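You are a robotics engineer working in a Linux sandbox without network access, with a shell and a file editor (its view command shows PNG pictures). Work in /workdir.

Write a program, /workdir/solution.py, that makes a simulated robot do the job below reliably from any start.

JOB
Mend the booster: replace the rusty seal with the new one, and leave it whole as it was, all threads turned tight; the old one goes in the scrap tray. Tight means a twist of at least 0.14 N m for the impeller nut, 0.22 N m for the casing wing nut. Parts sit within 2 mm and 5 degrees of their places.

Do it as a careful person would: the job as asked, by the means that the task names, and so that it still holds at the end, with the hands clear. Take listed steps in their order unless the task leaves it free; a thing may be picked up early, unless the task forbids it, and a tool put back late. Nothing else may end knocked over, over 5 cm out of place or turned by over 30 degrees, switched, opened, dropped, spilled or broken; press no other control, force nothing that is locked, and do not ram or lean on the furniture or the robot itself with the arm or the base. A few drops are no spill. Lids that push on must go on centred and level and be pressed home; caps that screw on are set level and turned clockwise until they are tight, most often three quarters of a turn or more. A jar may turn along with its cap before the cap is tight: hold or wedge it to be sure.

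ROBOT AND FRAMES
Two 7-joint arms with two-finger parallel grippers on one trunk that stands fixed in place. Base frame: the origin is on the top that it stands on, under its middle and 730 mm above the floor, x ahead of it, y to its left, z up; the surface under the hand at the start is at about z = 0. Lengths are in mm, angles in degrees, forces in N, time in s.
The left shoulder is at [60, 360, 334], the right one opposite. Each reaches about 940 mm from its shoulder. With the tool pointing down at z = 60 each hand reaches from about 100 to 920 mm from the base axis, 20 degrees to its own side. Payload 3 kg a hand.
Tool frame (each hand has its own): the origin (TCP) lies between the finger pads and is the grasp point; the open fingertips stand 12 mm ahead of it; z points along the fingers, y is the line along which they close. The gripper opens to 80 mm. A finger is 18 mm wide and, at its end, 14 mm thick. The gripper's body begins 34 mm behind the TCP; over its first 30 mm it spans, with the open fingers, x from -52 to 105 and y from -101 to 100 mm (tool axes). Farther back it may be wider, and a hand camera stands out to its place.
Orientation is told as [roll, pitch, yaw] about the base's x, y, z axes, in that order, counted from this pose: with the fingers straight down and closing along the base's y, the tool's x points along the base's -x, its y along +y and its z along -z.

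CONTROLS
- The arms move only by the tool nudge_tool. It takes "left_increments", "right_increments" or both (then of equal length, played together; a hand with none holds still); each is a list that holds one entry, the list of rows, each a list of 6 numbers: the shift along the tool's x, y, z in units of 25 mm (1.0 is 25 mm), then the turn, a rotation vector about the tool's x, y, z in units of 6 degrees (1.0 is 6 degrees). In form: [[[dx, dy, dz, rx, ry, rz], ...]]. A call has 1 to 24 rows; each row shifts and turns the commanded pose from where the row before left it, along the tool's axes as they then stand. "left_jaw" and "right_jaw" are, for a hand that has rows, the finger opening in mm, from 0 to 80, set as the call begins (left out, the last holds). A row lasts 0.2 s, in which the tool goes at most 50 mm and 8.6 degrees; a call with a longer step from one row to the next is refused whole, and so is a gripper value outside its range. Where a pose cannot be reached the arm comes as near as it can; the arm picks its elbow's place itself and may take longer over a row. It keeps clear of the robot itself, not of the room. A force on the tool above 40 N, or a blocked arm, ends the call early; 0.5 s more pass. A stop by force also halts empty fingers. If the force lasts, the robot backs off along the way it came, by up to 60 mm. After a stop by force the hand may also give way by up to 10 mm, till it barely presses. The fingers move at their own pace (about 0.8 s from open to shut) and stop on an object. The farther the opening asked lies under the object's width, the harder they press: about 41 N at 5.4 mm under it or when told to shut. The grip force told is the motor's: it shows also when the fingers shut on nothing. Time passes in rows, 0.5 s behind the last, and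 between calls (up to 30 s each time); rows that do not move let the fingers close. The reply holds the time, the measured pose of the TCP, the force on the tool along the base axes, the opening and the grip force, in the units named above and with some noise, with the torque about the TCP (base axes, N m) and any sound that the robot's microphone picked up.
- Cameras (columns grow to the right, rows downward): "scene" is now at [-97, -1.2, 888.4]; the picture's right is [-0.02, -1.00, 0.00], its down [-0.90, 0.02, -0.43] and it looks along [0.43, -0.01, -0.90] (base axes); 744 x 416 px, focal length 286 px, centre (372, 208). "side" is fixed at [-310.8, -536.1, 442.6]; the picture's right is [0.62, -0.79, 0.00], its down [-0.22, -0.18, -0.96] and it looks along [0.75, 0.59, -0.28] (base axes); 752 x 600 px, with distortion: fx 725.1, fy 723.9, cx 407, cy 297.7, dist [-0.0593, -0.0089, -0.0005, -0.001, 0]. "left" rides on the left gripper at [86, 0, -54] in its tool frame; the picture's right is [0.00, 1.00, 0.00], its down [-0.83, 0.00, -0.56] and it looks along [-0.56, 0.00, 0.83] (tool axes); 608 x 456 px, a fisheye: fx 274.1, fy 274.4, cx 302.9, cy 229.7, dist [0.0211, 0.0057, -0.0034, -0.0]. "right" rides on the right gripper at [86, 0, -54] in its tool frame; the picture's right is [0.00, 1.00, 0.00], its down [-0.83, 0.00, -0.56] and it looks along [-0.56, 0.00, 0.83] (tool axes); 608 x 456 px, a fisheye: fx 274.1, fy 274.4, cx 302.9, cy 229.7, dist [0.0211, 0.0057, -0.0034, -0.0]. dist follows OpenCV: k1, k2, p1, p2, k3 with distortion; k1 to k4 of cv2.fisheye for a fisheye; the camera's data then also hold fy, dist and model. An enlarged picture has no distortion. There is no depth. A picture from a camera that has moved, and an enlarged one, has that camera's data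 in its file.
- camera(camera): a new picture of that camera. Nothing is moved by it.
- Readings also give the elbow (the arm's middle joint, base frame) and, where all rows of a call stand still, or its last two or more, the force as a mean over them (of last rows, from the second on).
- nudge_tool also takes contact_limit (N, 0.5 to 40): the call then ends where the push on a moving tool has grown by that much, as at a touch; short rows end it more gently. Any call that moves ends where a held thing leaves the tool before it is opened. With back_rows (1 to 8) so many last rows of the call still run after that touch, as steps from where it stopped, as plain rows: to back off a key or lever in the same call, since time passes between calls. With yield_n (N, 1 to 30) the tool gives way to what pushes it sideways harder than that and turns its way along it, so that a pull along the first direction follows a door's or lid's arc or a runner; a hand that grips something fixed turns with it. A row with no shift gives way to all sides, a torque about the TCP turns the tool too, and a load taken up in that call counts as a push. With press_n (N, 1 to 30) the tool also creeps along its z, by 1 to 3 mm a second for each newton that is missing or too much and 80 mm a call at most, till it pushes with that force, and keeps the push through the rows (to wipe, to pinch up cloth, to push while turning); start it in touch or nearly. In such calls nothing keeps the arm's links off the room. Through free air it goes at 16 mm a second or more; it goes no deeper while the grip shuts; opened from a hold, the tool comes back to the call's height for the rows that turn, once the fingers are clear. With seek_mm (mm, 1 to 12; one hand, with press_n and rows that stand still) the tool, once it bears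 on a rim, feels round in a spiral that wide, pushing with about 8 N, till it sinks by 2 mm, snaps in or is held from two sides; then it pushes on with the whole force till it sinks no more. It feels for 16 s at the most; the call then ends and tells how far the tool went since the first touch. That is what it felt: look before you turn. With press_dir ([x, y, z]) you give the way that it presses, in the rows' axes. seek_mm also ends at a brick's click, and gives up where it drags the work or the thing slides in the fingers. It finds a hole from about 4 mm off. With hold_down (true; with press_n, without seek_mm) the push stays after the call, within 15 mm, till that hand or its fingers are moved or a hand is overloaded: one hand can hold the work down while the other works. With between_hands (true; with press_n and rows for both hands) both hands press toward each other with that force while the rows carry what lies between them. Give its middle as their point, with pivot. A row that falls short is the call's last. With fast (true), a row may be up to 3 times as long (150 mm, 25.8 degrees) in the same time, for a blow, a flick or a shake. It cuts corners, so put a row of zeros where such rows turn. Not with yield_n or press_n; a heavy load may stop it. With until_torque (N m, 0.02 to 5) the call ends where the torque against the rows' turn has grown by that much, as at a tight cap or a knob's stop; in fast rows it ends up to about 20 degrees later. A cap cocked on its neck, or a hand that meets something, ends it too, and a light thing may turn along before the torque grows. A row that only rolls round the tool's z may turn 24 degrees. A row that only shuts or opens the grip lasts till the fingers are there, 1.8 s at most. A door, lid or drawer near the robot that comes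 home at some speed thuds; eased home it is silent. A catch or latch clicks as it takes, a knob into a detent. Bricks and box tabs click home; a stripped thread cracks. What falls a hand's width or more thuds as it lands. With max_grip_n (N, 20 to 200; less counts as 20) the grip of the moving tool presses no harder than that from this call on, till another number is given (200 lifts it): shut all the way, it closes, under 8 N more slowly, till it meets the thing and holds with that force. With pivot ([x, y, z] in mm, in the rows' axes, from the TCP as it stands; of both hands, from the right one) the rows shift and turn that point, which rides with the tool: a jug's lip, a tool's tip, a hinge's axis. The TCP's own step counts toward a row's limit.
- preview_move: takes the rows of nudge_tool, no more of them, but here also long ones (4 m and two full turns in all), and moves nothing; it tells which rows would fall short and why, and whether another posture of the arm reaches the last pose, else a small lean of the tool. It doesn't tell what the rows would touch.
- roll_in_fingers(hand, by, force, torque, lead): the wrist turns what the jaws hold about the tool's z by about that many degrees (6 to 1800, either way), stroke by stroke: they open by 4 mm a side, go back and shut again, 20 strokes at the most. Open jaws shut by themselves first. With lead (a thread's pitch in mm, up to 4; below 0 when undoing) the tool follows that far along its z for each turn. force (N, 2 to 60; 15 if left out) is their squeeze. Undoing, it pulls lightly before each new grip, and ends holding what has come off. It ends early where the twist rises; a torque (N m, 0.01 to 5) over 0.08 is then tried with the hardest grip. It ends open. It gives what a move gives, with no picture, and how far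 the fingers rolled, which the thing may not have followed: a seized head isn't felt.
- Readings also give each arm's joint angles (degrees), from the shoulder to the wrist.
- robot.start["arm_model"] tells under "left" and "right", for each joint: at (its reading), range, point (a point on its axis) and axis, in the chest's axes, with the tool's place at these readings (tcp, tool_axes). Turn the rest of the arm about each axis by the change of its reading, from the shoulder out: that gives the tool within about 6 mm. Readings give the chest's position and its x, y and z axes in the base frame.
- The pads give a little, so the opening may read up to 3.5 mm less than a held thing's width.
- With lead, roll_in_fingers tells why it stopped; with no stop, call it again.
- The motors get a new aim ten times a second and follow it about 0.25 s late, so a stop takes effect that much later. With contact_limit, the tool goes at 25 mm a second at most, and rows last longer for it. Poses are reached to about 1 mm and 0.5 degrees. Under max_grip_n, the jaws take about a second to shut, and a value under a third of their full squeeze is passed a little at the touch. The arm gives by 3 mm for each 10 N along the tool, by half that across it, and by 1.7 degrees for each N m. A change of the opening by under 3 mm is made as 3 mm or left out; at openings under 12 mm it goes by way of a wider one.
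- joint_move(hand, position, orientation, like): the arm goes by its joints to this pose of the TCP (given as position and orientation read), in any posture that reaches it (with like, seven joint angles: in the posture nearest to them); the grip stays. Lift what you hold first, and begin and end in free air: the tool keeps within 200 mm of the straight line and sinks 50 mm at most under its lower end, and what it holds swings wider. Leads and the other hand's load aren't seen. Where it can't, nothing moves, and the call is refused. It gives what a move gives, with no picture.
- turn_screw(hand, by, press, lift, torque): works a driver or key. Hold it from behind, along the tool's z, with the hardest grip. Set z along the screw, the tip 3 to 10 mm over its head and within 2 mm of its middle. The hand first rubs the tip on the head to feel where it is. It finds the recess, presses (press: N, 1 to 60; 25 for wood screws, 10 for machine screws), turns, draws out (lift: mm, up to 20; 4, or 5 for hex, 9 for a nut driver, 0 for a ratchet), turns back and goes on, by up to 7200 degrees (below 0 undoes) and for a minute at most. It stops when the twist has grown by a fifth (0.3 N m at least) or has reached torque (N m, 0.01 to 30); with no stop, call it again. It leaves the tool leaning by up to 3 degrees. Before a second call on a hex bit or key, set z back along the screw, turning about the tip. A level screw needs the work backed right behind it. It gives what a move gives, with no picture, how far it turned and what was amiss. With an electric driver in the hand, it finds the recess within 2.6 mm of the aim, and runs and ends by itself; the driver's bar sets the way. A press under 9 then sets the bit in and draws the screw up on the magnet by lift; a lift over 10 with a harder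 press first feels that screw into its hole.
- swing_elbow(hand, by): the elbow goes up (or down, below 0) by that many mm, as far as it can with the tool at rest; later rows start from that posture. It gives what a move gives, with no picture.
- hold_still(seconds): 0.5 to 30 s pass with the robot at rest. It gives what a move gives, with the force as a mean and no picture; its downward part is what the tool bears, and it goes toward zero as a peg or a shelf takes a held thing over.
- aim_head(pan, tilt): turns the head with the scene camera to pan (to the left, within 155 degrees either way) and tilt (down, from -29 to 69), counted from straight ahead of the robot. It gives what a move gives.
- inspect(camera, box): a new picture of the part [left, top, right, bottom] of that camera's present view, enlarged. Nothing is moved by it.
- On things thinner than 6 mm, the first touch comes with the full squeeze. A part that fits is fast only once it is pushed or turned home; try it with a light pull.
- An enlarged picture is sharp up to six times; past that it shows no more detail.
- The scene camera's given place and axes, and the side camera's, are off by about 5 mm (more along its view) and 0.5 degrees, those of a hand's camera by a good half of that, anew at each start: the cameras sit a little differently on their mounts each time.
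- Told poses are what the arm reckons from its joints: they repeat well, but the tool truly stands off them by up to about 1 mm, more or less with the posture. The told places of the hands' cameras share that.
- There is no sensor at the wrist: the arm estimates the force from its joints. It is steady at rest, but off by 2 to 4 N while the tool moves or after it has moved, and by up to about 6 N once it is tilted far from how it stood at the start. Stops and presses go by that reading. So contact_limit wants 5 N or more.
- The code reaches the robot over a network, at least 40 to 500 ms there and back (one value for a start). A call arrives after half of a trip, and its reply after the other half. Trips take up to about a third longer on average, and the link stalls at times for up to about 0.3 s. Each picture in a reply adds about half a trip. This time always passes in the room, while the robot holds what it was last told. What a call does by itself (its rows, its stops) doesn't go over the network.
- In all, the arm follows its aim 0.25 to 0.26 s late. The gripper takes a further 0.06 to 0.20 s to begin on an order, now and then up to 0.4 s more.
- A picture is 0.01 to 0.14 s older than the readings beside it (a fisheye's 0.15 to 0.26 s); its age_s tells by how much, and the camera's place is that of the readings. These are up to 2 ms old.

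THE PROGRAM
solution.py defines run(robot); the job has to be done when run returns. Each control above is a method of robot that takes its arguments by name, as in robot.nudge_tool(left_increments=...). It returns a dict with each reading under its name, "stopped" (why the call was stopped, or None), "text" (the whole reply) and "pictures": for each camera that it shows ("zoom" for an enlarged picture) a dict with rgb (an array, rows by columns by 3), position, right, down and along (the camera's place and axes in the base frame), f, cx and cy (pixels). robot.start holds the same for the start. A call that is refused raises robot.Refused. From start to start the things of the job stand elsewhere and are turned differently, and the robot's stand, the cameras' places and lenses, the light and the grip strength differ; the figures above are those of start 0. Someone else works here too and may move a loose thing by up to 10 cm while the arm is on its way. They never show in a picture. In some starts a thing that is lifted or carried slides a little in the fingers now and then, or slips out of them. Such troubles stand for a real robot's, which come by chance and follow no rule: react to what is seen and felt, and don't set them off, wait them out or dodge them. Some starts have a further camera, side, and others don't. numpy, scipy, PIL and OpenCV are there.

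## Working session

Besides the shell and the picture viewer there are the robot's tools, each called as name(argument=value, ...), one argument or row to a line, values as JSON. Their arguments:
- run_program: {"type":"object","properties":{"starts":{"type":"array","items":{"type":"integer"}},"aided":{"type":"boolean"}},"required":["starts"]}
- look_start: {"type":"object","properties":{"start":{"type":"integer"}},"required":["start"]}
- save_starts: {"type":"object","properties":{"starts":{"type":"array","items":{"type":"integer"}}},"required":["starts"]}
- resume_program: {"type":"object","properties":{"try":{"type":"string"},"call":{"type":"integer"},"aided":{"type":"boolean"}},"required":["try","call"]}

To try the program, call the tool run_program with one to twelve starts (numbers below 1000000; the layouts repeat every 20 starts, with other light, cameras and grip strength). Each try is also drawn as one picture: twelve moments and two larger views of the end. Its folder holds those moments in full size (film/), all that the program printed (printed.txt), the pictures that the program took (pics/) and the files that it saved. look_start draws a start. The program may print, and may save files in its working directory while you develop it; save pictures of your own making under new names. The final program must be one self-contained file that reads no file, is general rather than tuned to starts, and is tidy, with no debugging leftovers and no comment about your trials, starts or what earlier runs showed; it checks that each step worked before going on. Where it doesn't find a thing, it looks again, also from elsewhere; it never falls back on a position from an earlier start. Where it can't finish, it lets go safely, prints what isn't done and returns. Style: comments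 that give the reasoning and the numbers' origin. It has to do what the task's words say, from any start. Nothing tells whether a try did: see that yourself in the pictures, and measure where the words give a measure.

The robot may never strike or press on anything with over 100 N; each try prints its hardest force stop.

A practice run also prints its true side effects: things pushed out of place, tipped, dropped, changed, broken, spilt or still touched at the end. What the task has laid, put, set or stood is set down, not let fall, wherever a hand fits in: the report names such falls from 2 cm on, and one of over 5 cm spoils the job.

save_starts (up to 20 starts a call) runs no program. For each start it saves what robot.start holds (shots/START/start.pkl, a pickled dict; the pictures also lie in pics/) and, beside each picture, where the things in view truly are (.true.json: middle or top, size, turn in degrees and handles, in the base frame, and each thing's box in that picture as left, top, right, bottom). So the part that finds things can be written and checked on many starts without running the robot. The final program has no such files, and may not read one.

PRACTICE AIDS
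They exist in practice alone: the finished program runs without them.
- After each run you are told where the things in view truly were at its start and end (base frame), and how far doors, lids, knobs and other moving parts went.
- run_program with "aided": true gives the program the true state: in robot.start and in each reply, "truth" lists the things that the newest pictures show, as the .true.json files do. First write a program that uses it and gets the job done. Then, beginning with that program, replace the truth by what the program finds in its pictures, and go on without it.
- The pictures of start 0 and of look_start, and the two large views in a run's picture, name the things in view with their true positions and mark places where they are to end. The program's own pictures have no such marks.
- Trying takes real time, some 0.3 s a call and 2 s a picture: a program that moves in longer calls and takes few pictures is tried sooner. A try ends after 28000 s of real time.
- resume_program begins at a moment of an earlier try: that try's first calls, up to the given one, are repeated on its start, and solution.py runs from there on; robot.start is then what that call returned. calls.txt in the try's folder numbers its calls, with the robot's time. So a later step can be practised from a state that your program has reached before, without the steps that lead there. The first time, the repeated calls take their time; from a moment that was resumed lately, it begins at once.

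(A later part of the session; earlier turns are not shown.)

```bash
cd /workdir && cat src/70_hand.py
```

```text
# ------------------------------------------------------------------ finding and handling

SEEN = 0.55  # share of an outline on edges from which a part counts as found
LEANS = (0, 12, 24, 35, -12, -24, 40)
SLANTS = (0, 12, 24, 35, -15, -30, -45)  # leans for what has fallen
ASIDES = (0, -10, 10, -20, 20)  # how far a finger may draw it in
THINNEST = 2.0  # a wing is 4 thick, and the pads give


def stilt(lean):
    """How high the TCP has to stay over a top: the hand's lowest corner is a fingertip's or the bracket's."""
    corners = np.array([(9, 0, FINGERTIP), (-9, 0, FINGERTIP), (105, 0, -57), (-52, 0, -43)])
    return (-corners @ tool_axes(0, lean)[2] + [0, 0, 3, 3]).max()


def grip_height(part, lean):
    return max(part.grip + 9.5 * abs(math.sin(math.radians(lean))), stilt(lean))


class Hand:
    """Finds, takes and sets down parts with the right arm.

    `hold` is the held part's foot in the tool's axes, then the part's yaw less the hand's, and the
    lean at which the part hangs upright.
    """

    def __init__(self, robot):
        self.robot = robot
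        self.arm = Arm(robot, 'right')
        self.camera = HandCamera(robot, self.arm)
        self.bench = Bench(self.arm.shoulder)
        self.held = self.hold = None

    # -- moving

    def height(self):
        """Of the TCP on its ways. A part is carried just over the studs, so that it can't fall far."""
        part = self.held
        return STUD_TOP + 15 + part.grip + part.fallen * part.radius / 2 if part else TRAVEL

    def move(self, *targets, **options):
        """As Arm.go, with an eye on the held part: without it the fingers shut further."""
        part, arrived = self.held, self.arm.go(*targets, **options)
        if part and self.arm.opening < (THINNEST if part.fallen else part.width - 3):
            self.held, part.where, part.fallen = None, upright(self.arm.position), True
            raise Mishap(f'the {part.name} slipped out of the fingers')
        return arrived

    def follow(self, legs, **options):
        """Go through lists of poses, and set the elbow right after each. False if stopped."""
        for leg in legs:
            if not self.move(*leg, rest=1, **options):
                return False
            self.arm.raise_elbow()
        return True

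    def rise(self):
        if self.arm.aim[2] < self.height() - 5:
            self.arm.raise_elbow()
            if not self.follow([[aloft(self.arm.aim, self.height())]]):
                raise Mishap(f'the arm was stopped as it rose ({self.arm.stop})')
        if not self.held:
            self.arm.untwist()

    def sink(self, target, **options):
        """Go down 60 at a time, since the elbow drifts most there. False if stopped."""
        return self.follow([[stage] for stage in between(self.arm.aim, [target], 60, 7.5)], **options)

    def travel(self, target, jaw=None):
        """Go to a pose by a free way, the last of it, downward, at half speed."""
        arm = self.arm
        self.rise()
        boxes = hand_boxes(max(arm.opening, jaw or 0), self.held)
        way = self.way(aloft(target, self.height()), boxes, self.bench.cloud())
        if way is None:
            self.bench.barred.append(target)
            raise Mishap('the hand finds no free way')
        if not (self.follow([way], jaw=jaw) and (target[2] >= way[-1][2] or self.sink(target, step=20))):
            self.bench.barred.append(target)
            raise Mishap(f'the arm was stopped on its way ({arm.stop})')
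        arm.trim(0.6)

    def way(self, target, boxes, cloud, margin=0):
        """Up, across and down along the fingers; by way of the pump, or over the leaflet, if need be."""
        low = self.height()
        start, end = aloft(self.arm.aim, low), aloft(target, low)
        over_pump = pose(self.bench.pump, low, (start[3] + end[3]) / 2)
        least = min(0, margin, self.bench.clearance([start], boxes, cloud) - 1)
        for z, stops in itertools.product(sorted({low, low + 18, TRAVEL, 290, 350}), ([], [over_pump])):
            corners = [pose(there, max(there[2], z), *there[3:]) for there in (start, *stops, end)]
            across = map(self.arm.unfolded, between(start, corners, 40, 7.5))
            way = [start, *across, end, target]
            if self.bench.clearance(between(start, way, 20, 12), boxes, cloud) > least and self.arm.can_reach(*way):
                return way
        return None

    def choose(self, targets, boxes, cloud, margin):
        """The first of the poses that the hand can get to with that much room to spare, or None."""
        for target in targets:
            if (self.arm.span(target) >= FOLDED + 3 and not self.bench.bars(target)
                    and self.bench.clearance([target], boxes, cloud) >= margin
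                    and self.way(target, boxes, cloud, margin)):
                return target
        return None

    def yaws(self, point, phase=0.0, period=15.0, best=None):
        """The hand's yaws over a point that equal `phase`; first those near `best`, or easy for the wrist."""
        middle = self.arm.middle_yaw(point)
        yaws = middle + wrap(phase - middle, period) + np.arange(-360, 361, period)
        best = middle if best is None else best
        return sorted(yaws[abs(yaws - middle) <= 150], key=lambda yaw: abs(yaw - best))

    def hover(self, point, anew=False):
        """Go where the camera sees a point, as nearly over it as can be; `anew` from 110 or more farther on."""
        def lens(there):
            return there[:3] + tool_axes(*there[3:]) @ self.camera.offset

        def sees(there):  # far off the lens's axis, enlarged pictures are smeared
            ray = (point[:3] - lens(there)) @ tool_axes(*there[3:])
            return (ray @ self.camera.mount['along'] > 0.7 * np.linalg.norm(ray)
                    and not (anew and gap(lens(there), lens(self.arm.aim)) < 110))

        places = [point[:2] + (self.bench.pump[:2] - point[:2]) * share for share in (0, 0.25, 0.5, 0.75, 1)]
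        # The camera looks back under the hand, so it should be on the side away from the pump.
        outward = bearing(point, self.bench.pump)
        targets = (pose(place, self.height(), yaw) for place in places
                   for yaw in sorted(self.yaws(place, period=30), key=lambda yaw: abs(wrap(yaw - outward))))
        target = self.choose(filter(sees, targets), hand_boxes(self.arm.opening, self.held), self.bench.cloud(), MARGIN)
        if target is None:
            raise Trouble('there is no free place to look from')
        self.travel(target)

    # -- finding

    def sight(self, part, guess, reach, turn):
        """Look closely for a part near a guess, from where the hand is. Returns its pose or None."""
        view = self.camera.look(guess[:3] + [0, 0, part.height / 2], part.radius + reach + 10)
        where, share = fit(view, part, guess, grid(reach, 0.5), 0.5, turn)
        return where if share >= SEEN else None

    def scan(self, part, middle):
        """The same within 110, as far as someone may move it. That picture is coarse, so likenesses are checked."""
        view = self.camera.look(middle[:3], part.radius + 120)
        shifts = grid(110, 1.8)
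        known = [other.where for other in PARTS if other is not part and other.where is not None]
        for _ in range(3):
            for where in known:
                shifts = shifts[np.linalg.norm(middle[:2] + shifts[:, :2] - where[:2], axis=1) > 18]
            likeness, share = fit(view, part, middle, shifts, 1.8, 180)
            where = self.sight(part, likeness, 5, 15) if share > SEEN else None
            if where is not None:
                return where
            known = [likeness]
        return None

    def two_views(self, point, radius):
        """Pictures of a place from two sides, or none if the hand can't get there."""
        views = []
        try:
            for anew in (False, True):
                self.hover(point, anew)
                views.append(self.camera.look(point, radius))
        except Trouble:
            return []
        return views

    def suspects(self, part):
        """Places where a fallen part's middle may be: likely ones ever farther round, then doubtful ones."""
        bench, level, doubtful = self.bench, max((part.height + part.width) / 4, 10), []
        last, top = upright(part.where, level)[:3], bench.pump[:3] + [0, 0, 120]
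        # Over the pump it is mostly caught by the tip of its own shaft or stud.
        yield upright(bench.seat(part), 140 if part.side else 123)[:3] if gap(last, top) < 70 else last
        stations = [spot for spot in last + grid(690, 115) if bench.holds(spot) and gap(spot, bench.shoulder) < STRETCHED + 55]
        for station in sorted([top] + stations, key=lambda spot: gap(spot, last) - spot[2] / 2):
            if station is top:
                shifts = np.concatenate([grid(75, 3) + [0, 0, z] for z in range(-30, 31, 5)])
            else:
                shifts = grid(110, 2.5)
            places, views = bench.vacant(station + shifts, part), self.two_views(station, 100 if station is top else 130)
            for rank, (score, place) in enumerate(blobs(views, part, places) if views and len(places) else []):
                if score > 0.28 and rank < 4:
                    yield place
                else:
                    doubtful.append((score, place))
        for _, place in sorted(doubtful, key=lambda entry: -entry[0])[:40]:
            yield place

    def hunt(self, part):
        """The pose of a part that may lie anywhere and anyhow."""
        reach, tried = 20 if part.radius > 20 else 10, []  # how far a patch of colour may be off its middle
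        for place in self.suspects(part):
            if all(np.linalg.norm(place - other) > reach / 2 for other in tried):
                tried.append(place)
                views = self.two_views(place, min(part.radius, 42) + reach + 8)
                where, share = fit_fallen(views, part, place, reach) if views else (None, 0)
                if share >= part.proof and not self.bench.explains(part, where):
                    return where
        raise Trouble(f"the {part.name} isn't to be seen anywhere")

    def find(self, part):
        """Look where the part stood and round that place; hunt for it if it isn't there or has fallen."""
        last, where = upright(part.where, 0, part.where[3]), None
        if not part.fallen and part.where[2] < 50:
            self.hover(last)
            where = self.sight(part, last, 15, 30)
            where = self.scan(part, last) if where is None else where
        if where is None:
            part.where = self.hunt(part)
            if np.hypot(*part.where[4:]) < 15 and part.where[2] < 8 and gap(part.where, self.bench.tray) > 60:
                where = self.sight(part, upright(part.where), 4, 180)
        part.fallen = where is None
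        part.where = part.where if part.fallen else where

    def find_tray(self):
        """Look where the tray was, and then round that place."""
        last = self.bench.tray
        for offset in sorted(grid(150, 100), key=np.linalg.norm):
            self.hover(last[:3] + offset)
            score, where = spot_tray(self.camera.look(last[:3] + offset, 190), last[:3] + offset, 130)
            if score > 0.5:
                self.bench.tray = where
                return
        raise Trouble("the scrap tray isn't to be seen")

    # -- taking

    def grips(self, part, leans):
        """Poses for taking a part off the bench. Held as it was set down, it goes back turned as it was."""
        where, best = part.where, None if part.home is None else part.home[3]
        skews = (0, -9, 9, -18, 18, -27, 27) if part.side else (0,)  # wings have 29 of play in the fingers
        for lean, skew in itertools.product(leans, skews):
            for yaw in self.yaws(where, where[3] + skew, part.period or 5, best):
                yield pose(where, where[2] + grip_height(part, lean), yaw, lean)

    def choose_grip(self, part, cloud):
        """Upright if possible, or None. The boxes and balls err on the big side, so at a pinch 2 will do."""
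        for leans, margin in (([0], ROOMY), (LEANS, MARGIN), (LEANS, 2)):
            target = self.choose(self.grips(part, leans), hand_boxes(part.jaw), cloud, margin)
            if target is not None:
                return target
        return None

    def grasp(self, part, target):
        """Come down round a part whose place is known, and shut. True if it is in the fingers."""
        arm = self.arm
        if not (arm.settle(backed(target, min(part.height, 25) + FINGERTIP + 3 - min(part.grip, 15)))
                and arm.go(target, step=3, contact_limit=8)):
            return False
        arm.jaws(0)
        if abs(arm.opening - part.width) > 2:
            arm.jaws(part.jaw)
            return False
        hand = arm.measured()
        offset = (part.where[:3] - hand[:3]) @ tool_axes(*hand[3:])
        self.hold = np.array([offset[0], 0.0, offset[2], part.where[3] - hand[3], hand[4]])
        self.held, part.where = part, None
        return True

    def take(self, part):
        """Take a part off the bench, with the hand upright.

        From a cramped place it is first fetched out with a leaning hand. It may be moved at any
        time, so the hand looks again on its way down.
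        """
        for _ in range(7):
            target = self.stand(part)
            if target[4]:
                self.reserve(part, target[4])
            elif part.home is None:
                part.home = target
            self.travel(backed(target, 50), jaw=part.jaw)
            where = self.sight(part, part.where, 4, 10)
            if where is None:
                continue
            target[:2], target[3] = where[:2], target[3] + wrap(where[3] - part.where[3], 180)
            part.where = where
            if self.grasp(part, target):
                if not target[4]:
                    return
                self.park()
        raise Trouble(f"the {part.name} couldn't be taken")

    def stand(self, part):
        """See to it that a part stands on the bench with room to be taken. Returns the pose for that."""
        for _ in range(7):
            self.find(part)
            target = None if part.fallen else self.choose_grip(part, self.bench.cloud(part))
            if target is not None:
                return target
            self.salvage(part)
        raise Trouble(f"the {part.name} couldn't be stood upright")

    # -- picking up what has fallen

    def pinch(self, part, yaw, lean):
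        """A grip on a part as it lies: the pose, the part's width in it, and how poor it is, in degrees."""
        axes = tool_axes(yaw, lean)
        points = corners(part) @ axes
        flanks = [points[side * points[:, 1] > (side * points[:, 1]).max() - 1] for side in (-1, 1)]
        left, right = (flank.mean(0) for flank in flanks)
        skew = math.degrees(math.acos((right - left)[1] / np.linalg.norm(right - left)))
        # The tips go 7 past the flanks. If the bench stops them, their low corner takes the part.
        tcp, lowest = (left + right) / 2 - [0, 0, FINGERTIP - 7], (points @ axes[2]).min() + stilt(lean)
        tcp[0] -= np.sign(lean) * np.clip(lowest - tcp @ axes[2], 0, 4.5)
        tcp[2] += max(lowest - tcp @ axes[2], 0) / axes[2, 2]
        bite = min(np.minimum(FINGERTIP - z, 9 - np.abs(x)).max() for x, _, z in ((flank - tcp).T for flank in flanks))
        return np.array([*axes @ tcp, yaw, lean]), np.ptp(points[:, 1]), 2 * skew + np.interp(bite, (1, 3, 5), (99, 10, 0))

    def rescues(self, part):
        """Ways to pick up a part: (pose, width, leans needed where it is set down). The best come first.

        From 12 degrees any part rocks gently onto its foot. From over 42 it may fall back, so then
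        there must be room to take it again with the opposite lean.
        """
        top, ways = attitude(part.where)[:, 2], []
        for yaw, lean in itertools.product(self.yaws(part.where, bearing((0, 0), top), 10), SLANTS):
            target, width, flaw = self.pinch(part, yaw, lean)
            for final in SLANTS + (-55, -63) if flaw < 45 and self.arm.can_lean(target, yaw, lean) else ():
                upness = tool_axes(yaw, final)[2] @ tool_axes(yaw, lean).T @ top
                tilt = math.degrees(math.acos(np.clip(abs(upness) if part.reversible else upness, -1, 1)))
                leans = (final,) if tilt < 42 else (final, 24 if final <= 0 else -45)
                awkward = 0.2 * (abs(lean) + abs(final)) + stilt(final) / 2  # from a stilt it drops and bounces
                cost = np.interp(tilt, (12, 42, 43, 180), (12, 42, 80, 150)) + awkward + flaw
                ways.append((cost, target, width, leans))
        return [way[1:] for way in sorted(ways, key=lambda way: way[0])]

    def choose_rescue(self, part):
        """The best of these ways that there is room for, with the opening to use.

        At a pinch the hand stands aside and one finger draws the part in. Last, the fingers may brush
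        low things, which are loose or flat.
        """
        cloud, ways = self.bench.cloud(part), self.rescues(part)
        cloud = cloud[np.linalg.norm(cloud[:, :2] - corners(part).mean(0)[:2], axis=1) > 6]  # a shaft in its bore
        slim = cloud - np.outer(cloud[:, 2] + cloud[:, 3] < 30, [0, 0, 0, 3])
        has_place = functools.cache(lambda leans: next(self.homes(part, *leans), None) is not None)
        for slack, asides, near, margin in ((12, [0], cloud, MARGIN), (8, ASIDES, cloud, 0),
                                            (6, ASIDES, slim, -5.5)):
            tried = set()
            for (centred, width, leans), aside in itertools.product(ways, asides):
                target, jaw = centred + [*aside * spin(centred[3])[:, 1], 0, 0], width + slack + 2 * abs(aside)
                if jaw > 80 or tuple(target) in tried:
                    continue
                if self.choose([target], hand_boxes(jaw), near, margin) is None:
                    tried.add(tuple(target))
                elif has_place(leans):
                    return target, width, jaw, leans
        raise Trouble(f'the hand has no room to take the {part.name}')

    def salvage(self, part):
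        """Pick up a part however it lies, and set it down in the open, turned toward upright."""
        arm = self.arm
        part.fallen, part.home = True, None
        target, width, jaw, leans = self.choose_rescue(part)
        self.reserve(part, *leans)
        self.travel(aloft(target), jaw=jaw)
        self.sink(backed(target, -1.5), step=2, contact_limit=8)
        # Fingers that slid over the part would wedge it against the bench, so at first they stop short.
        for opening in (width - 6, 0):
            if arm.position[2] < target[2] + 8 and arm.opening > width - 5:
                arm.jaws(opening)
        if not width - 5 < arm.opening < width + 3:
            self.bench.barred.append(target)
            self.let_go(jaw)
            return
        hand, turned, last = arm.measured(), tool_axes(0, leans[0]), part.where
        hanging = (np.vstack([corners(part), last[:3]]) - hand[:3]) @ tool_axes(*hand[3:]) @ turned.T
        foot = np.array([*hanging.mean(0)[:2], min(hanging[:, 2].min(), -stilt(leans[0]))])
        self.held, self.hold, part.where = part, np.array([*(foot @ turned), 0, leans[0]]), None
        if last[2] > 50 and not self.move(arm.raised(STUD_TOP + 10 - last[2]), step=4):  # it may be on the shaft
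            self.release(last)
            raise Mishap(f'the {part.name} is caught on the pump')
        self.park()
        part.home = None

    # -- holding

    def carried(self):
        """Where the held part should be."""
        hand = self.arm.measured()
        foot = hand[:3] + tool_axes(*hand[3:]) @ self.hold[:3]
        return upright(foot, foot[2], hand[3] + self.hold[3])

    def bring(self, where, yaw, tilt=0.0):
        """The hand's pose that puts the held part's foot at `where`."""
        lean = self.hold[4] + tilt
        return np.array([*(where[:3] - tool_axes(yaw, lean) @ self.hold[:3]), yaw, lean])

    def has_slid(self):
        """True if the held part's outline isn't within 1.7 of where it should be, as the camera sees it."""
        part, expected = self.held, self.carried()
        view = self.camera.look(expected[:3] + [0, 0, part.grip * 0.6], part.radius + 12)
        strokes = outline_at(view, part, expected)
        turns = range(-30, 31, 6) if part.side else [0]  # wings have play between the fingers
        best = search(view, strokes, [expected + [0, 0, 0, turn, 0, 0] for turn in turns], grid(1, 0.5), 0.4)
        where, share = refine(view, strokes, best[1], np.diag([1, 1, 1, 3, 2, 2]))
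        expected[3] = where[3]
        found, due = (view.project(placed(strokes, there).mean(1)) for there in (where, expected))
        return share < 0.45 or np.sqrt(((found - due) ** 2).sum(1).mean()) > 1.7 * view.scale(where[:3])

    # -- setting down

    def set_down(self, target):
        """Lower the held part till it touches, with the hand near that pose; let go and draw back."""
        self.travel(aloft(target, target[2] + 25))
        if self.move(target + [0, 0, 6, 0, 0], step=3, contact_limit=8):
            self.move(target - [0, 0, 4, 0, 0], step=1, contact_limit=6)
        foot = self.carried()
        self.release(upright(foot, 0, foot[3]))

    def release(self, where):
        part, self.held = self.held, None
        part.where = where
        self.let_go(max(part.jaw, self.arm.opening + 8))

    def let_go(self, jaw):
        self.arm.jaws(jaw)
        self.arm.go(aloft(self.arm.aim, self.arm.aim[2] + 30), step=15)
        self.arm.rebase()

    def is_bare(self, home, radius):
        """True if nothing over 4 mm wide lies there; the cracks between the planks are narrower."""
        spot = np.append(home[:2], 0)
        self.hover(spot)
        view = self.camera.look(spot, radius + 10)
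        x, y = np.meshgrid(*[np.arange(-radius, radius, 1.5)] * 2)
        wood = sample(view.paint('wood'), view.project(spot + np.dstack([x, y, 0 * x])))
        other = (wood < 0.5) & (np.hypot(x, y) < radius)
        return cv2.erode(other.astype(np.uint8), np.ones((3, 3), np.uint8)).sum() < 6

    def suits(self, part, home, cloud, *leans):
        """True if there is room for the hand at that home, upright and with these leans.

        A fallen part that is being turned over doesn't stay, so it needs less room.
        """
        boxes, passing = hand_boxes(part.jaw, part), part.fallen and any(leans)
        poses = [pose(home, grip_height(part, lean), home[3], lean) for lean in {0, *leans}]
        if passing and not all(self.arm.can_lean(home, home[3], lean) for lean in leans):
            return False
        return (self.bench.clearance(poses, boxes, cloud) >= (MARGIN if passing else ROOMY)
                and (passing or not self.bench.hinders(part, home))
                and all(self.choose([there], boxes, cloud, 0) is not None for there in poses))

    def homes(self, part, *leans):
        """Poses for setting a part aside, at places 40 or more apart."""
        cloud, found = self.bench.cloud(part, homes=True), []
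        for spot in self.bench.free_spots(part):
            for yaw in self.yaws(spot, period=10)[:24]:
                home = pose(spot, part.grip, yaw)
                if all(gap(home, other) >= 40 for other in found) and self.suits(part, home, cloud, *leans):
                    found.append(home)
                    yield home

    def reserve(self, part, *leans):
        """See that nothing else lies at a part's home, or else find it another."""
        planned = part.home is not None and self.suits(part, part.home, self.bench.cloud(part), *leans)
        for home in itertools.chain([part.home] if planned else [], self.homes(part, *leans)):
            if (part.where is not None and gap(part.where, home) < 2 * part.radius) or self.is_bare(home, part.radius + 15):
                part.home = home
                return
        raise Trouble(f'there is no free place for the {part.name}')

    def park(self):
        part = self.held
        if part.home is None or self.bench.bars(self.bring(upright(part.home), part.home[3])):
            self.reserve(part, round(self.hold[4]))
        self.set_down(self.bring(upright(part.home), part.home[3]))
```

```bash
cd /workdir && cat src/80_job.py
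```

```text
# ------------------------------------------------------------------ the job

PUSH = 28.0  # a push fit takes up to 25 N; the robot stops at 40
GIVE = 0.3  # mm that the arm yields along the tool for each N
LOWEST = 102.0  # for the TCP over the shaft: below it the camera's bracket meets a stud
TRAY_FLOOR = 4.0
TURNS = 5.5  # that a nut runs freely; both threads have about six
DOUBT = 0.4  # N m: the twist's reading scatters by 0.1, and this is four times that
SHUT = (4, 0, 0)  # a twirl's wait for the fingers: 0.8 s


class Job(Hand):
    """The work on the pump."""

    # -- getting to know the bench

    def survey(self):
        """With both arms out of the way, the head camera shows roughly where everything is."""
        left, bench = Arm(self.robot, 'left'), self.bench
        left.go(pose(left.aim, max(left.aim[2], 400), 0), pose((430, 380), 650, 0))
        self.arm.go(pose(self.arm.aim, max(self.arm.aim[2], 400), 0), pose((470, -400), 480, 0), jaw=80)
        self.robot.aim_head(pan=0, tilt=64)
        head = View(self.robot.camera(camera='scene')['pictures']['scene'])
        head.learn_wood()
        bench.pump, bench.leaflet, bench.tray = spot_pump(head)[1], spot_leaflet(head)[1], spot_tray(head)[1]
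        bench.walls, NEW_SEAL.where = spot_walls(head), spot_seal(head)[1]

    def measure_pump(self):
        """Views all round the pump give its place and the hand camera's mounting error together."""
        bench, views = self.bench, []
        self.arm.go(pose(bench.pump, 400, 45), pose(bench.pump, 260, 90), rest=1)
        self.camera.learn_wood()
        view = self.camera.look(bench.pump[:3] + [0, 0, 135], 100)
        starts = [upright(bench.pump, 0, yaw) for yaw in range(-12, 13, 3)]
        rough = search(view, closed_pump(), starts, grid(35, 1), 1.0)[1]
        for shift, z, yaw in (((0, 0), 178, 90), ((0, 0), 178, 0), ((0, 0), 178, 180),
                              ((0, 55), 190, 90), ((-45, -15), 215, 90), ((45, -15), 215, 90)):
            if not self.arm.go(pose(rough[:2] + shift, z, yaw), rest=1):
                raise Trouble(f'the arm was stopped over the pump ({self.arm.stop})')
            views.append(self.camera.look(rough[:3] + [0, 0, 137], 85))
        self.camera.error, pump, shares = calibrate(views, closed_pump(), rough)
        if np.median(shares) < SEEN:
            raise Trouble("the pump couldn't be measured")
        # The head camera's error shifts all that it saw alike.
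        for where in (bench.leaflet, bench.tray, NEW_SEAL.where):
            where[:2] += pump[:2] - bench.pump[:2]
        bench.pump = pump
        for part in STACK + [OLD_SEAL]:
            part.where = self.bench.seat(part)

    def share_bench(self, seal):
        """Plan where the parts will stand, so that the hand keeps its room at the new seal and the tray.

        The casing takes most room, so it gets the first place that leaves some for all the others.
        """
        self.find(seal)
        stripped = self.bench.cloud(*PARTS)
        seal.pickup, OLD_SEAL.home = self.choose_grip(seal, stripped), self.choose_tray_pose(OLD_SEAL, stripped)
        leans = {part: 0.0 for part in STACK[::-1] if part is not CASING}
        if seal.pickup is not None and seal.pickup[4]:
            leans = {seal: seal.pickup[4], **leans}
        for CASING.home in self.homes(CASING):
            for part, lean in leans.items():
                part.home = next(self.homes(part, lean), None)
                if part.home is None:
                    break
            else:
                return
            for part in leans:
                part.home = None
        raise Trouble('there is no room on the bench for the parts')

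    def work_yaw(self, part):
        """The studs must pass beside the hand's body; with the casing, the camera must see both lugs."""
        return self.bench.pump[3] + (0 if part is CASING else 90)

    def on_pump(self, part):
        """Look whether a part is on its shaft or stud, and note its height and yaw there.

        One that has slipped may lie askew and stand in the hand's way, so the first look is from afar.
        """
        seat, close = self.bench.seat(part), max(SHAFT_TOP, part.seat + part.height) + 32
        for z in [TRAVEL] * part.fallen + [close]:
            above = pose(seat, z, self.work_yaw(part))
            if gap(self.arm.aim, seat) < 3 and self.arm.aim[2] > z - 8:
                self.follow([[above]], step=20, jaw=part.jaw)
            else:
                self.travel(above, jaw=part.jaw)
            view = self.camera.look(seat[:3] + [0, 0, part.height], part.radius + 22)
            lifts = np.outer(np.arange(-2, STUD_TOP - part.seat, 0.5), [0, 0, 1])
            where, share = fit(view, part, seat, lifts, 0.5, 180 if part.pitch else 0)
            if share < 0.45:  # less than on the bench, as the shaft hides some of it
                return False
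        # The picture tells heights to about a millimetre; the finer check is by touch.
        part.where = upright(seat, where[2] if where[2] > part.seat + 2.5 else part.seat, where[3])
        part.fallen = False
        return True

    def is_seated(self, part):
        return self.on_pump(part) and part.where[2] == part.seat

    # -- nuts

    def grip_nut(self, nut, offset):
        """Grip a nut on its thread, with the wrist about `offset` degrees from the middle of its range."""
        yaw = self.arm.middle_yaw(nut.where) + offset
        target = pose(nut.where, nut.where[2] + nut.grip, yaw + wrap(nut.where[3] - yaw, nut.period))
        self.arm.go(backed(target, 30))
        if not self.grasp(nut, target):
            raise Mishap(f"the {nut.name} couldn't be gripped")

    def stroke(self, nut, turn, **options):
        """Shut the fingers and turn, following the thread."""
        wait = [SHUT] if self.arm.opening > nut.width + 4 else []
        return self.arm.twirl(*wait, (math.ceil(abs(turn) / 23), turn, nut.pitch * turn / 360), (1, 0, 0),
                              jaw=0, **options)

    def regrip(self, nut, foot, turn):
        """Open, and roll the hand back round a nut whose foot is at that height."""
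        arm = self.arm
        target = pose(self.bench.seat(nut), max(foot, nut.seat) + nut.grip, arm.aim[3])
        lift = 5 if nut.side else 0  # for the fingers' shanks to pass over the casing's inlet
        shift = arm.rows([target + [0, 0, lift, 0, 0]])
        arm.aim, arm.aim_axes = target + [0, 0, lift, 0, 0], tool_axes(target[3])
        if not arm.twirl((3, 0, 0), (math.ceil(abs(turn) / 23), turn, 0), (2, 0, -lift),
                         jaw=nut.jaw, lead_in=shift):
            self.release(upright(target, foot))
            raise Mishap(f'the fingers were stopped at the {nut.name}')
        arm.trim(0.6)

    def is_fast(self):
        """A light pull. The arm gives some 3 mm for 10 N, so on a threaded nut the hand stays behind."""
        before = self.arm.position[2]
        self.arm.twirl((2, 0, 3.5), (1, 0, 0))
        return self.arm.position[2] - before < 2.2

    def unscrew(self, nut):
        """Half a turn brings wings and flats back as they stood, so that is the length of a stroke."""
        foot, end = nut.where[2], self.arm.middle_yaw(nut.where) + 90
        loose = nut.seat + 3.8 * nut.pitch  # from here on it may be off its thread
        self.grip_nut(nut, -30)
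        if foot > loose and not self.is_fast():
            return
        for _ in range(24):
            turn = end - self.arm.aim[3]
            self.stroke(nut, turn)
            foot += 0.85 * nut.pitch * turn / 360  # the nut lags in the fingers
            if foot > loose and not self.is_fast():
                return
            self.regrip(nut, foot, -180)
        self.release(self.bench.seat(nut))
        raise Trouble(f"the {nut.name} doesn't come off")

    def start_thread(self, nut):
        """Set the held nut on its thread and turn it till it takes. Returns how far it has turned."""
        arm = self.arm
        turn = arm.middle_yaw(self.bench.seat(nut)) - 90 - arm.aim[3]
        for _ in range(3):
            self.lower(nut.seat + 3 * nut.pitch, 6)
            self.stroke(nut, turn)
            if self.is_fast():
                return -turn
            arm.twirl((math.ceil(-turn / 23), -turn, 0))
        raise Mishap(f"the {nut.name} doesn't take its thread")

    def drive(self, nut, free, twist):
        """Turn the held nut down, fast for the `free` degrees and then in steps, till that twist is felt.

        The robot's own torque stop is set off by a fast stroke's noise, so it serves only as a guard.
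        """
        arm, foot = self.arm, self.carried()[2]
        end = arm.middle_yaw(self.bench.seat(nut)) - 90
        for _ in range(150):
            if arm.aim[3] < end + 2:
                self.regrip(nut, foot, 180)
            before = arm.aim[3]
            self.stroke(nut, -min(max(free, 8), before - end), until_torque=0.7)
            free -= before - arm.aim[3]
            foot -= nut.pitch * (before - arm.aim[3]) / 360
            # The impeller nut's flats force the fingers apart at about 0.45 N m, and then turn no more.
            if arm.twist > twist or arm.opening > nut.width + 1.2:
                break
        else:
            self.release(self.bench.seat(nut))
            raise Trouble(f"the {nut.name} doesn't get tight")
        self.release(self.bench.seat(nut))
        if not self.is_seated(nut):
            raise Mishap(f'the {nut.name} binds before it is down')

    def tighten(self, nut):
        if not self.is_seated(nut):
            raise Trouble(f"the {nut.name} isn't on its seat")
        self.grip_nut(nut, 40)
        self.drive(nut, 0, nut.tight + DOUBT)

    # -- taking apart

    def take_off(self, part):
        """Take a part that `on_pump` has just seen off its shaft or stud."""
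        if part.pitch:
            self.unscrew(part)
            return
        if not self.grasp(part, pose(part.where, part.where[2] + part.grip, self.arm.aim[3])):
            raise Mishap(f"the {part.name} couldn't be gripped")
        if not self.move(self.arm.raised(STUD_TOP + 3 - self.carried()[2]), step=4):
            self.release(self.carried())
            raise Mishap(f"the {part.name} doesn't come off")

    def remove(self, part):
        """Get a part off the pump and standing on the bench."""
        self.reserve(part)
        if self.on_pump(part):
            self.take_off(part)
            self.park()
            return
        if not self.suits(part, self.stand(part), self.bench.cloud(part, homes=True)):
            self.reserve(part)
            self.take(part)
            self.park()

    def tray_poses(self, part):
        """Poses for setting a part on the tray's floor; close to the shoulder the hand has to lean."""
        tray = self.bench.tray
        for lean in (0, 12, 20, 28):
            dip = part.radius * math.sin(math.radians(lean))  # of its rim, from which it rocks upright
            for shift in sorted(grid(30, 10), key=np.linalg.norm):
                spot = tray[:3] + spin(tray[3]) @ shift + [0, 0, TRAY_FLOOR + dip]
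                yield from (backed(pose(spot, spot[2], yaw, lean), part.grip) for yaw in self.yaws(spot, tray[3]))

    def choose_tray_pose(self, part, cloud):
        target = self.choose(self.tray_poses(part), hand_boxes(part.jaw, part), cloud, 4)
        if target is None:
            raise Trouble('the hand has no room at the scrap tray')
        return target

    def scrap(self, part):
        """Stand the old seal in the tray, and see that it is there."""
        if self.on_pump(part):
            self.take_off(part)
        else:
            self.take(part)
        self.find_tray()
        self.set_down(self.choose_tray_pose(part, self.bench.cloud()))
        self.find_tray()
        where = self.sight(part, upright(self.bench.tray, TRAY_FLOOR), 42, 0)
        if where is None:
            part.fallen = True
            raise Mishap(f"the {part.name} isn't to be seen in the tray")
        part.where = where

    # -- putting together

    def present(self, part):
        """Fetch a part and hold it squarely, 3 over the studs' tips."""
        over = upright(self.bench.seat(part), STUD_TOP + 3, self.bench.pump[3])
        self.take(part)
        yaw = self.work_yaw(part)
        if part is CASING:  # it has to face as it did
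            yaw = self.yaws(over, over[3] - self.hold[3], 360)[0]
        elif part.pitch:  # for a long first stroke
            yaw = self.arm.middle_yaw(over) + 140
        self.travel(self.bring(over + [0, 0, 5, 0, 0, 0], yaw))
        if self.has_slid():
            raise Mishap(f'the {part.name} has slid in the fingers')
        self.arm.settle(self.bring(over, yaw))

    def lower(self, depth, force):
        """Slide the held part down to that height of its foot. Returns how far short it stops."""
        self.move(self.arm.raised(depth - self.carried()[2] - GIVE * force), step=1.5, contact_limit=force)
        return self.carried()[2] - depth

    def press_home(self, part, force):
        """Push on a part's top with the fingertips. Returns how far over its seat it then stands."""
        arm = self.arm
        above = pose(self.bench.seat(part), *arm.aim[2:4])
        arm.go(above, rest=2, jaw=16)  # the shaft is 12 thick
        touch = part.seat + part.height + FINGERTIP
        arm.go(pose(above, touch - GIVE * force, above[3]), step=1.5, rest=2, contact_limit=force + 2)
        short = arm.position[2] - touch
        arm.go(above, step=10)
        arm.rebase()
        return short

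    def push_on(self, part):
        """Slide the held part down its shaft or studs, and press it home if it is a tight fit."""
        depth = max(part.seat, LOWEST + GIVE * PUSH - part.grip)
        if self.lower(depth, 7) > 1 and self.carried()[2] < SHAFT_TOP - 3:  # else it stands on the tip
            self.lower(depth, PUSH)
        short = self.carried()[2] - part.seat
        if short > part.guided:
            raise Mishap(f"the {part.name} doesn't go on")
        self.release(self.carried())
        for force in (PUSH, PUSH + 4, PUSH + 8):
            if short > 0.9:
                short = self.press_home(part, force)
        if short > 1.5 or not self.is_seated(part):  # of the 2 mm allowed, 0.5 is left to the measurement
            raise Mishap(f"the {part.name} doesn't go home")

    def install(self, part):
        if (part.fallen or part.where[2] > 50) and self.on_pump(part):  # left there by the last try
            self.remove(part)
        self.present(part)
        if part.pitch:
            free = 360 * TURNS - self.start_thread(part)
            # One wing nut alone would tilt the casing, so the first is only run up snug for now.
            self.drive(part, free, DOUBT if part is RIGHT_NUT else part.tight + DOUBT)
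        else:
            self.push_on(part)
        part.home = part.pickup = None

    # -- the whole

    def empty_hand(self):
        if self.held:
            self.move(self.arm.raised(max(STUD_TOP + 3 - self.carried()[2], 0)), step=4)
            self.park()

    def persist(self, step, part):
        """Do a step; after a mishap set down what is in the hand and begin it again."""
        for _ in range(5):
            try:
                self.empty_hand()
                step(part)
                return
            except Mishap as mishap:
                print(f'Trying again: {mishap}.')
                last = mishap
        raise Trouble(last)

    def plan(self):
        steps = [('find', self.share_bench, NEW_SEAL)]
        steps += [('take off', self.remove, part) for part in STACK]
        steps += [('scrap', self.scrap, OLD_SEAL)]
        steps += [('put on', self.install, part) for part in [NEW_SEAL] + STACK[::-1]]
        return steps + [('tighten', self.tighten, nut) for nut in (RIGHT_NUT, LEFT_NUT)]

    def withdraw(self):
        """Set down whatever is still held, and lift the hand clear."""
        try:
            self.empty_hand()
        except (Trouble, self.robot.Refused) as trouble:
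            print(f'Not set aside: {trouble}.')
        if self.held:  # then on whatever lies under it
            self.arm.go(self.arm.raised(-self.carried()[2] - 3), step=3, contact_limit=8)
            self.release(self.carried())
        self.arm.go(aloft(self.arm.aim), pose(aloft(self.arm.aim), 330, self.arm.aim[3]))


def mend(job):
    steps = job.plan()
    try:
        job.survey()
        job.measure_pump()
        job.find_tray()
        while steps:
            job.persist(*steps[0][1:])
            steps.pop(0)
        print('The booster is mended.')
    except (Trouble, job.robot.Refused) as trouble:
        undone = ', '.join(f'{verb} the {part.name}' for verb, _, part in steps)
        print(f'Stopped: {trouble}. Not done: {undone}.')
    finally:
        job.withdraw()


def run(robot):
    mend(Job(robot))
```

```bash
cd /workdir && cat src/30_vision.py src/50_coarse.py
```

```text
# ------------------------------------------------------------------ pictures

BENCH = np.array([330.0, 0.0, 0.0])  # middle of the area that both arms can work in


class View:
    """A picture with its camera.

    `error` is the camera's shift and turn in its own axes, `wood` the bench's tint in that camera.
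    """

    def __init__(self, picture, error=np.zeros(6), wood=None):
        self.picture, self.wood = picture, wood
        self.rgb = np.asarray(picture['rgb'], np.float32)
        self.tensors, self.paints = {}, {}
        self.correct(error)

    def correct(self, error):
        told = np.array([self.picture[key] for key in ('right', 'down', 'along')], float).T
        self.place = np.array(self.picture['position'], float) + told @ error[:3]
        self.axes = told @ Rotation.from_rotvec(error[3:], degrees=True).as_matrix()

    def project(self, points):
        x, y, z = np.moveaxis((np.asarray(points, float) - self.place) @ self.axes, -1, 0)
        lens = self.picture
        if lens.get('model') == 'fisheye':
            off = np.maximum(np.hypot(x, y), 1e-9)
            angle = np.arctan2(off, z)
            scale = angle * np.polyval([*lens['dist'][::-1], 1.0], angle ** 2) / off
        else:
            scale = 1 / np.maximum(z, 1e-3)
        return np.stack([lens['cx'] + lens['f'] * x * scale,
                         lens['cy'] + lens.get('fy', lens['f']) * y * scale], -1)

    def scale(self, point):
        """Pixels per mm at a point."""
        ends = self.project([point, point + self.axes[:, 0]])
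        return float(np.linalg.norm(ends[1] - ends[0]))

    def edges(self, blur):
        """Colour structure tensor, scaled so that a step of n grey levels gives n squared."""
        blur = round(max(blur, 0.8), 1)
        if blur not in self.tensors:
            soft = cv2.GaussianBlur(self.rgb, (0, 0), blur)
            gain = math.sqrt(2 * math.pi * (blur ** 2 + 1)) / 8  # Sobel's weights add up to 8
            dx, dy = (cv2.Sobel(soft, cv2.CV_32F, i, 1 - i) * gain for i in (1, 0))
            self.tensors[blur] = np.dstack([(dx * dx).mean(2), (dx * dy).mean(2), (dy * dy).mean(2)])
        return self.tensors[blur]

    def contrast(self, pixels, normals, blur):
        """Edge strength across and along the given normals."""
        xx, xy, yy = np.moveaxis(sample(self.edges(blur), pixels), -1, 0)
        nx, ny = normals[..., 0], normals[..., 1]
        across = np.maximum(xx * nx * nx + 2 * xy * nx * ny + yy * ny * ny, 0)
        return np.sqrt(across), np.sqrt(np.maximum(xx + yy - across, 0))

    def tints(self):
        """log(R/B), log(R/G) and log brightness: shade changes only the last."""
        logs = np.log(cv2.GaussianBlur(self.rgb, (0, 0), 0.7) + 8)
        return np.dstack([logs[..., 0] - logs[..., 2], logs[..., 0] - logs[..., 1], logs.mean(2)])

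    def learn_wood(self):
        """Take the wood's tint from a wide view, in which most of the bench is bare."""
        pixels = self.project(BENCH + grid(330, 10))
        pixels = pixels[((pixels > 0) & (pixels < self.rgb.shape[1::-1])).all(1)]
        tints = sample(self.tints(), pixels[None])[0]
        self.wood = np.median(tints[tints[:, 0] > np.percentile(tints[:, 0], 40)], axis=0)

    def paint(self, colour):
        """A map from 0 to 1 of one colour, judged against the wood so that the cast drops out."""
        if not self.paints:
            warm, ruddy, light = np.moveaxis(self.tints() - self.wood, -1, 0)

            def ramp(values, start, end):
                return np.clip((values - start) / (end - start), 0, 1)

            # Against wood, log(R/B) is -1.4 on the pump, -0.35 on grey and white and +0.6 on brass;
            # log(R/G) is +0.4 on rust and +1 on the tray.
            blue, red = ramp(warm, -0.7, -1.1), ramp(ruddy, 0.35, 0.65)
            grey = ramp(warm, -0.1, -0.25) * (1 - blue)
            brass = ramp(warm, 0.2, 0.45) * (1 - red)
            self.paints = {'blue': blue, 'red': red, 'grey': grey, 'brass': brass,
                           'white': grey * ramp(light, 0.1, 0.35), 'steel': grey * ramp(light, -0.9, -0.4),
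                           'rust': (red + brass) * ramp(ruddy, 0.8, 0.65),
                           'wood': (1 - blue) * (1 - red) * (1 - grey) * (1 - brass)}
        return self.paints[colour]

    def outline(self, strokes):
        """Middles and normals in the picture of short 3-D strokes [..., 2, 3]."""
        ends = self.project(strokes)
        run = ends[..., 1, :] - ends[..., 0, :]
        run /= np.maximum(np.linalg.norm(run, axis=-1, keepdims=True), 1e-9)
        return ends.mean(-2), run[..., ::-1] * [1, -1]


def meeting_point(views, points):
    """The point nearest to the lines of sight from each view to its point."""
    rays = [(point - view.place) / np.linalg.norm(point - view.place) for view, point in zip(views, points)]
    across = [np.eye(3) - np.outer(ray, ray) for ray in rays]
    return np.linalg.solve(sum(across), sum(each @ point for each, point in zip(across, points)))


def sample(image, pixels):
    pixels = np.clip(pixels, -9, 9999).astype(np.float32)
    return cv2.remap(image, pixels[..., 0], pixels[..., 1], cv2.INTER_LINEAR)


def circle(radius, z, centre=(0.0, 0.0), count=None, arc=(0, 360)):
    """A level circle, or an arc of it, as short strokes."""
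    count = count or int(min(16 + 2 * radius, 56) * (arc[1] - arc[0]) / 360)
    angles = np.radians(arc[0] + (np.arange(count)[:, None] + [0.45, 0.55]) * (arc[1] - arc[0]) / count)
    return np.stack([centre[0] + radius * np.cos(angles), centre[1] + radius * np.sin(angles),
                     np.full(angles.shape, float(z))], -1)


def line(start, end, count):
    shares = (np.arange(count)[:, None, None] + np.array([0.45, 0.55])[:, None]) / count
    return np.array(start, float) + shares * (np.array(end, float) - start)


def polygon(corners, count):
    return np.concatenate([line(corners[i - 1], corner, count) for i, corner in enumerate(corners)])


def rectangle(half_x, half_y, z, count):
    return polygon([(half_x, half_y, z), (-half_x, half_y, z), (-half_x, -half_y, z),
                    (half_x, -half_y, z)], count)


def attitude(where):
    """Axes of a part at [x, y, z, yaw, tilt about base x, tilt about base y]."""
    return Rotation.from_rotvec([where[4], where[5], 0.0], degrees=True).as_matrix() @ spin(where[3])


def lying(foot, axes):
    """The `where` of a part with these axes."""
    slope = math.degrees(math.acos(np.clip(axes[2, 2], -1, 1)))
    tilt = slope * spin(bearing((0, 0), axes[:, 2]))[:2, 1]
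    return np.array([*foot, bearing((0, 0), attitude([0, 0, 0, 0, *tilt]).T @ axes[:, 0]), *tilt])


def placed(strokes, where):
    return strokes @ attitude(where).T + where[:3]


def match(view, strokes, reach, blur=1.0):
    """For each stroke the nearest edge within `reach` pixels: its place, normal and weight."""
    middles, normals = view.outline(strokes)
    steps = np.arange(-reach - 0.5, reach + 0.6, 0.5)
    pixels = middles[:, None] + steps[:, None] * normals[:, None]
    across, along = view.contrast(pixels, normals[:, None], blur)
    before, here, after = across[:, :-2], across[:, 1:-1], across[:, 2:]
    # An edge peaks across the stroke and runs within 27 degrees of it; under 5 levels it is grain.
    peak = (here >= before) & (here > after) & (here > 5) & (here > 2 * along[:, 1:-1])
    merit = peak * here / (here + 15) * np.exp(-0.5 * (steps[1:-1] / reach) ** 2)
    rows, best = np.arange(len(merit)), merit.argmax(1)
    a, b, c = before[rows, best], here[rows, best], after[rows, best]
    shift = steps[1:-1][best] + 0.25 * (a - c) / np.minimum(a - 2 * b + c, -1e-6) * peak[rows, best]
    return middles + shift[:, None] * normals, normals, peak[rows, best] * b / (b + 15)


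def misfit(view, strokes, matched):
    found, normals, weights = matched
    return weights * ((view.project(strokes.mean(1)) - found) * normals).sum(1)


def refine(view, strokes, where, freedom):
    """Pull an outline onto the picture's edges.

    Each row of `freedom` is a change of `where` that is to be expected. Returns the pose and the
    share of the outline that lies on an edge.
    """
    def edges_near(there, reach, pixels):
        return match(view, placed(strokes, there), max(reach * view.scale(where[:3]), pixels))

    def misfits(trial):
        return np.append(misfit(view, placed(strokes, where + trial @ freedom), matched), 0.5 * trial)

    amounts = np.zeros(len(freedom))
    for reach in (1.2, 0.8, 0.5, 0.35):  # mm
        matched = edges_near(where + amounts @ freedom, reach, 1.5)
        amounts = least_squares(misfits, amounts, loss='soft_l1', f_scale=0.5, max_nfev=12).x
    best = where + amounts @ freedom
    return best, float((edges_near(best, 0.3, 1.0)[2] > 0).mean())


def evidence(view, strokes):
    """The share of an outline that lies on edges, among the strokes of its worst direction.

    Counted over all of them, any straight edge would pass for a ring seen from the side.
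    """
    _, normals, weights = match(view, strokes, max(0.4 * view.scale(strokes[0, 0]), 1.0))
    return min(np.average(weights > 0, weights=(normals @ spin(angle)[:2, 0]) ** 2) for angle in range(0, 180, 15))


def agreement(view, strokes, shifts, blur):
    """How well an outline lies on the picture's edges when moved by each shift; `blur` is in mm."""
    middles, normals = strokes.mean(1), view.outline(strokes)[1]
    scores = []
    for some in np.array_split(shifts, 1 + len(shifts) // 4000):
        across, along = view.contrast(view.project(middles + some[:, None]), normals, blur * view.scale(middles.mean(0)))
        scores.append((across / (across + 20) - 0.7 * along / (along + 20)).mean(1))
    return np.concatenate(scores)


def search(view, strokes, starts, shifts, blur):
    """The best score of an outline at any start pose moved by any shift, and that pose."""
    scores = np.array([agreement(view, placed(strokes, where), shifts, blur) for where in starts])
    start, shift = np.unravel_index(scores.argmax(), scores.shape)
    return scores.max(), starts[start] + np.append(shifts[shift], [0, 0, 0])


def probe(view, patches, yaws, places):
    """Coarse search by colour. `patches` holds (strokes, colour map) pairs that should agree.

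    Returns the product of the patches' mean values at the best place, and that pose.
    """
    best = (-1.0, None)
    for yaw in yaws:
        scores = np.ones(len(places))
        for strokes, image in patches:
            points = strokes.mean(1) @ spin(yaw).T
            scores *= np.concatenate([sample(image, view.project(points + part[:, None])).mean(1)
                                      for part in np.array_split(places, 1 + len(places) // 8000)])
        if scores.max() > best[0]:
            best = (float(scores.max()), np.array([*places[scores.argmax()], yaw, 0, 0]))
    return best


def grid(reach, step):
    """Level shifts that fill a disc."""
    ticks = np.arange(-math.floor(reach / step), math.floor(reach / step) + 1) * step
    x, y = np.meshgrid(ticks, ticks)
    return np.stack([x, y, 0 * x], -1)[np.hypot(x, y) <= reach]


def calibrate(views, strokes, where):
    """The hand camera's mounting error and a fixed part's pose, from views all round that part."""
    def unpack(values):
        for view in views:
            view.correct(values[:6])
        return where + [values[6], values[7], 0, values[8], 0, 0]

    expected = np.array([3, 3, 5, 0.3, 0.3, 0.3, 9, 9, 9])  # the mount's stated tolerance
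    values = np.zeros(9)
    for reach in (12.0, 2.0, 0.0, 0.0):
        here = unpack(values)
        matches = []
        for view in views:
            # At first the views disagree by millimetres, so each finds the part on its own.
            own = here
            if reach:
                own = search(view, strokes, [here], grid(reach, 0.5), 0.5)[1]
                own = refine(view, strokes, own, np.diag([1, 1, 2, 1, 0, 0])[:4])[0]
            matches.append(match(view, placed(strokes, own), max(0.4 * view.scale(here[:3]), 1.5)))

        def misfits(trial):
            outline = placed(strokes, unpack(trial))
            return np.concatenate([trial / expected]
                                  + [misfit(v, outline, m) for v, m in zip(views, matches)])

        values = least_squares(misfits, values, loss='soft_l1', f_scale=0.5, max_nfev=25).x
    shares = [(m[2] > 0).mean() for m in matches]
    return values[:6], unpack(values), shares


class HandCamera:
    """The camera on a hand, with what has been learnt about it."""

    def __init__(self, robot, arm):
        self.robot, self.arm = robot, arm
        self.lens = robot.start['pictures'][arm.side]
        self.mount = {key: arm.axes.T @ self.lens[key] for key in ('right', 'down', 'along')}
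        self.offset = arm.axes.T @ (self.lens['position'] - arm.position)
        self.error, self.wood = np.zeros(6), None

    def learn_wood(self):
        view = View(self.robot.camera(camera=self.arm.side)['pictures'][self.arm.side])
        view.learn_wood()
        self.wood = view.wood

    def look(self, point, radius):
        """An enlarged picture of what lies within `radius` of a point."""
        now = {key: self.arm.axes @ axis for key, axis in self.mount.items()}
        now['position'] = self.arm.position + self.arm.axes @ self.offset
        whole = View({**self.lens, **now}, self.error, self.wood)
        return enlarge(self.robot, self.arm.side, whole, point, radius, self.error)


def enlarge(robot, camera, whole, point, radius, error=np.zeros(6)):
    size = np.array(whole.rgb.shape[1::-1], float)
    half = min(whole.picture['f'] * radius / np.linalg.norm(point[:3] - whole.place), size[1] / 2)
    middle = np.clip(whole.project(point[:3]), half, size - half)
    reply = robot.inspect(camera=camera, box=np.append(middle - half, middle + half).tolist())
    return View(reply['pictures']['zoom'], error, whole.wood)


# ------------------------------------------------------------------ the big things

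def leaflet_rim(margin):
    """The leaflet's face, 420 x 306 mm, leaning back 30 degrees; its origin is the middle of its foot."""
    slope = np.array([0.5, 0.0, 0.866])
    low, high, side = -margin * slope, (306 + margin) * slope, np.array([0, 210.0 + margin, 0])
    return polygon([low - side, low + side, high + side, high - side], 9)


def spot_pump(view):
    blue = view.paint('blue')
    patches = [(circle(32, 114), blue), (circle(18, 124), blue), (circle(52, 114), 1 - 0.7 * blue)]
    return probe(view, patches, [0], BENCH + grid(380, 5))


def spot_leaflet(view):
    white = view.paint('white')
    patches = [(leaflet_rim(-12), white), (leaflet_rim(-70), white), (leaflet_rim(20), 1 - white)]
    where = probe(view, patches, range(-60, 61, 6), BENCH + grid(380, 15))[1]
    patches = [(leaflet_rim(-4), white), (leaflet_rim(6), 1 - white)]
    return probe(view, patches, where[3] + np.arange(-6, 7), where[:3] + grid(30, 2))


def spot_tray(view, around=BENCH, reach=380):
    """A red patch of about its size first, then its rim, which is 4.5 wide round a floor of 100 x 80."""
    red = view.paint('red')
    patches = [(rectangle(50, 40, 15, 6), red), (rectangle(25, 20, 4, 2), red),
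               (rectangle(64, 54, 15, 6), 1 - 0.8 * red)]
    where = probe(view, patches, range(0, 180, 15), around + grid(reach, 8))[1]
    patches = [(rectangle(52.5, 42.5, 25, 12), red), (rectangle(58, 48, 25, 12), 1 - 0.8 * red)]
    return probe(view, patches, where[3] + np.arange(-30, 31, 2), where[:3] + grid(14, 1))


def spot_seal(view):
    """Only a first guess: a grey dot of its size with wood all round."""
    return probe(view, [(circle(9, 12), view.paint('grey')), (circle(23, 8), view.paint('wood'))],
                 [0], BENCH + grid(380, 3))


def spot_walls(view):
    """The x and y at which the bench ends, ahead and on the left: where no 50 mm of wood are seen."""
    x, y = np.meshgrid(np.arange(100, 1000, 5.0), np.arange(-500, 1000, 5.0))
    wood = sample(view.paint('wood'), view.project(np.dstack([x, y, 0 * x]))) > 0.5
    wood = cv2.morphologyEx(wood.astype(np.uint8), cv2.MORPH_OPEN, np.ones((10, 10), np.uint8)) > 0
    return np.array([x[wood].max(), y[wood].max()])
```

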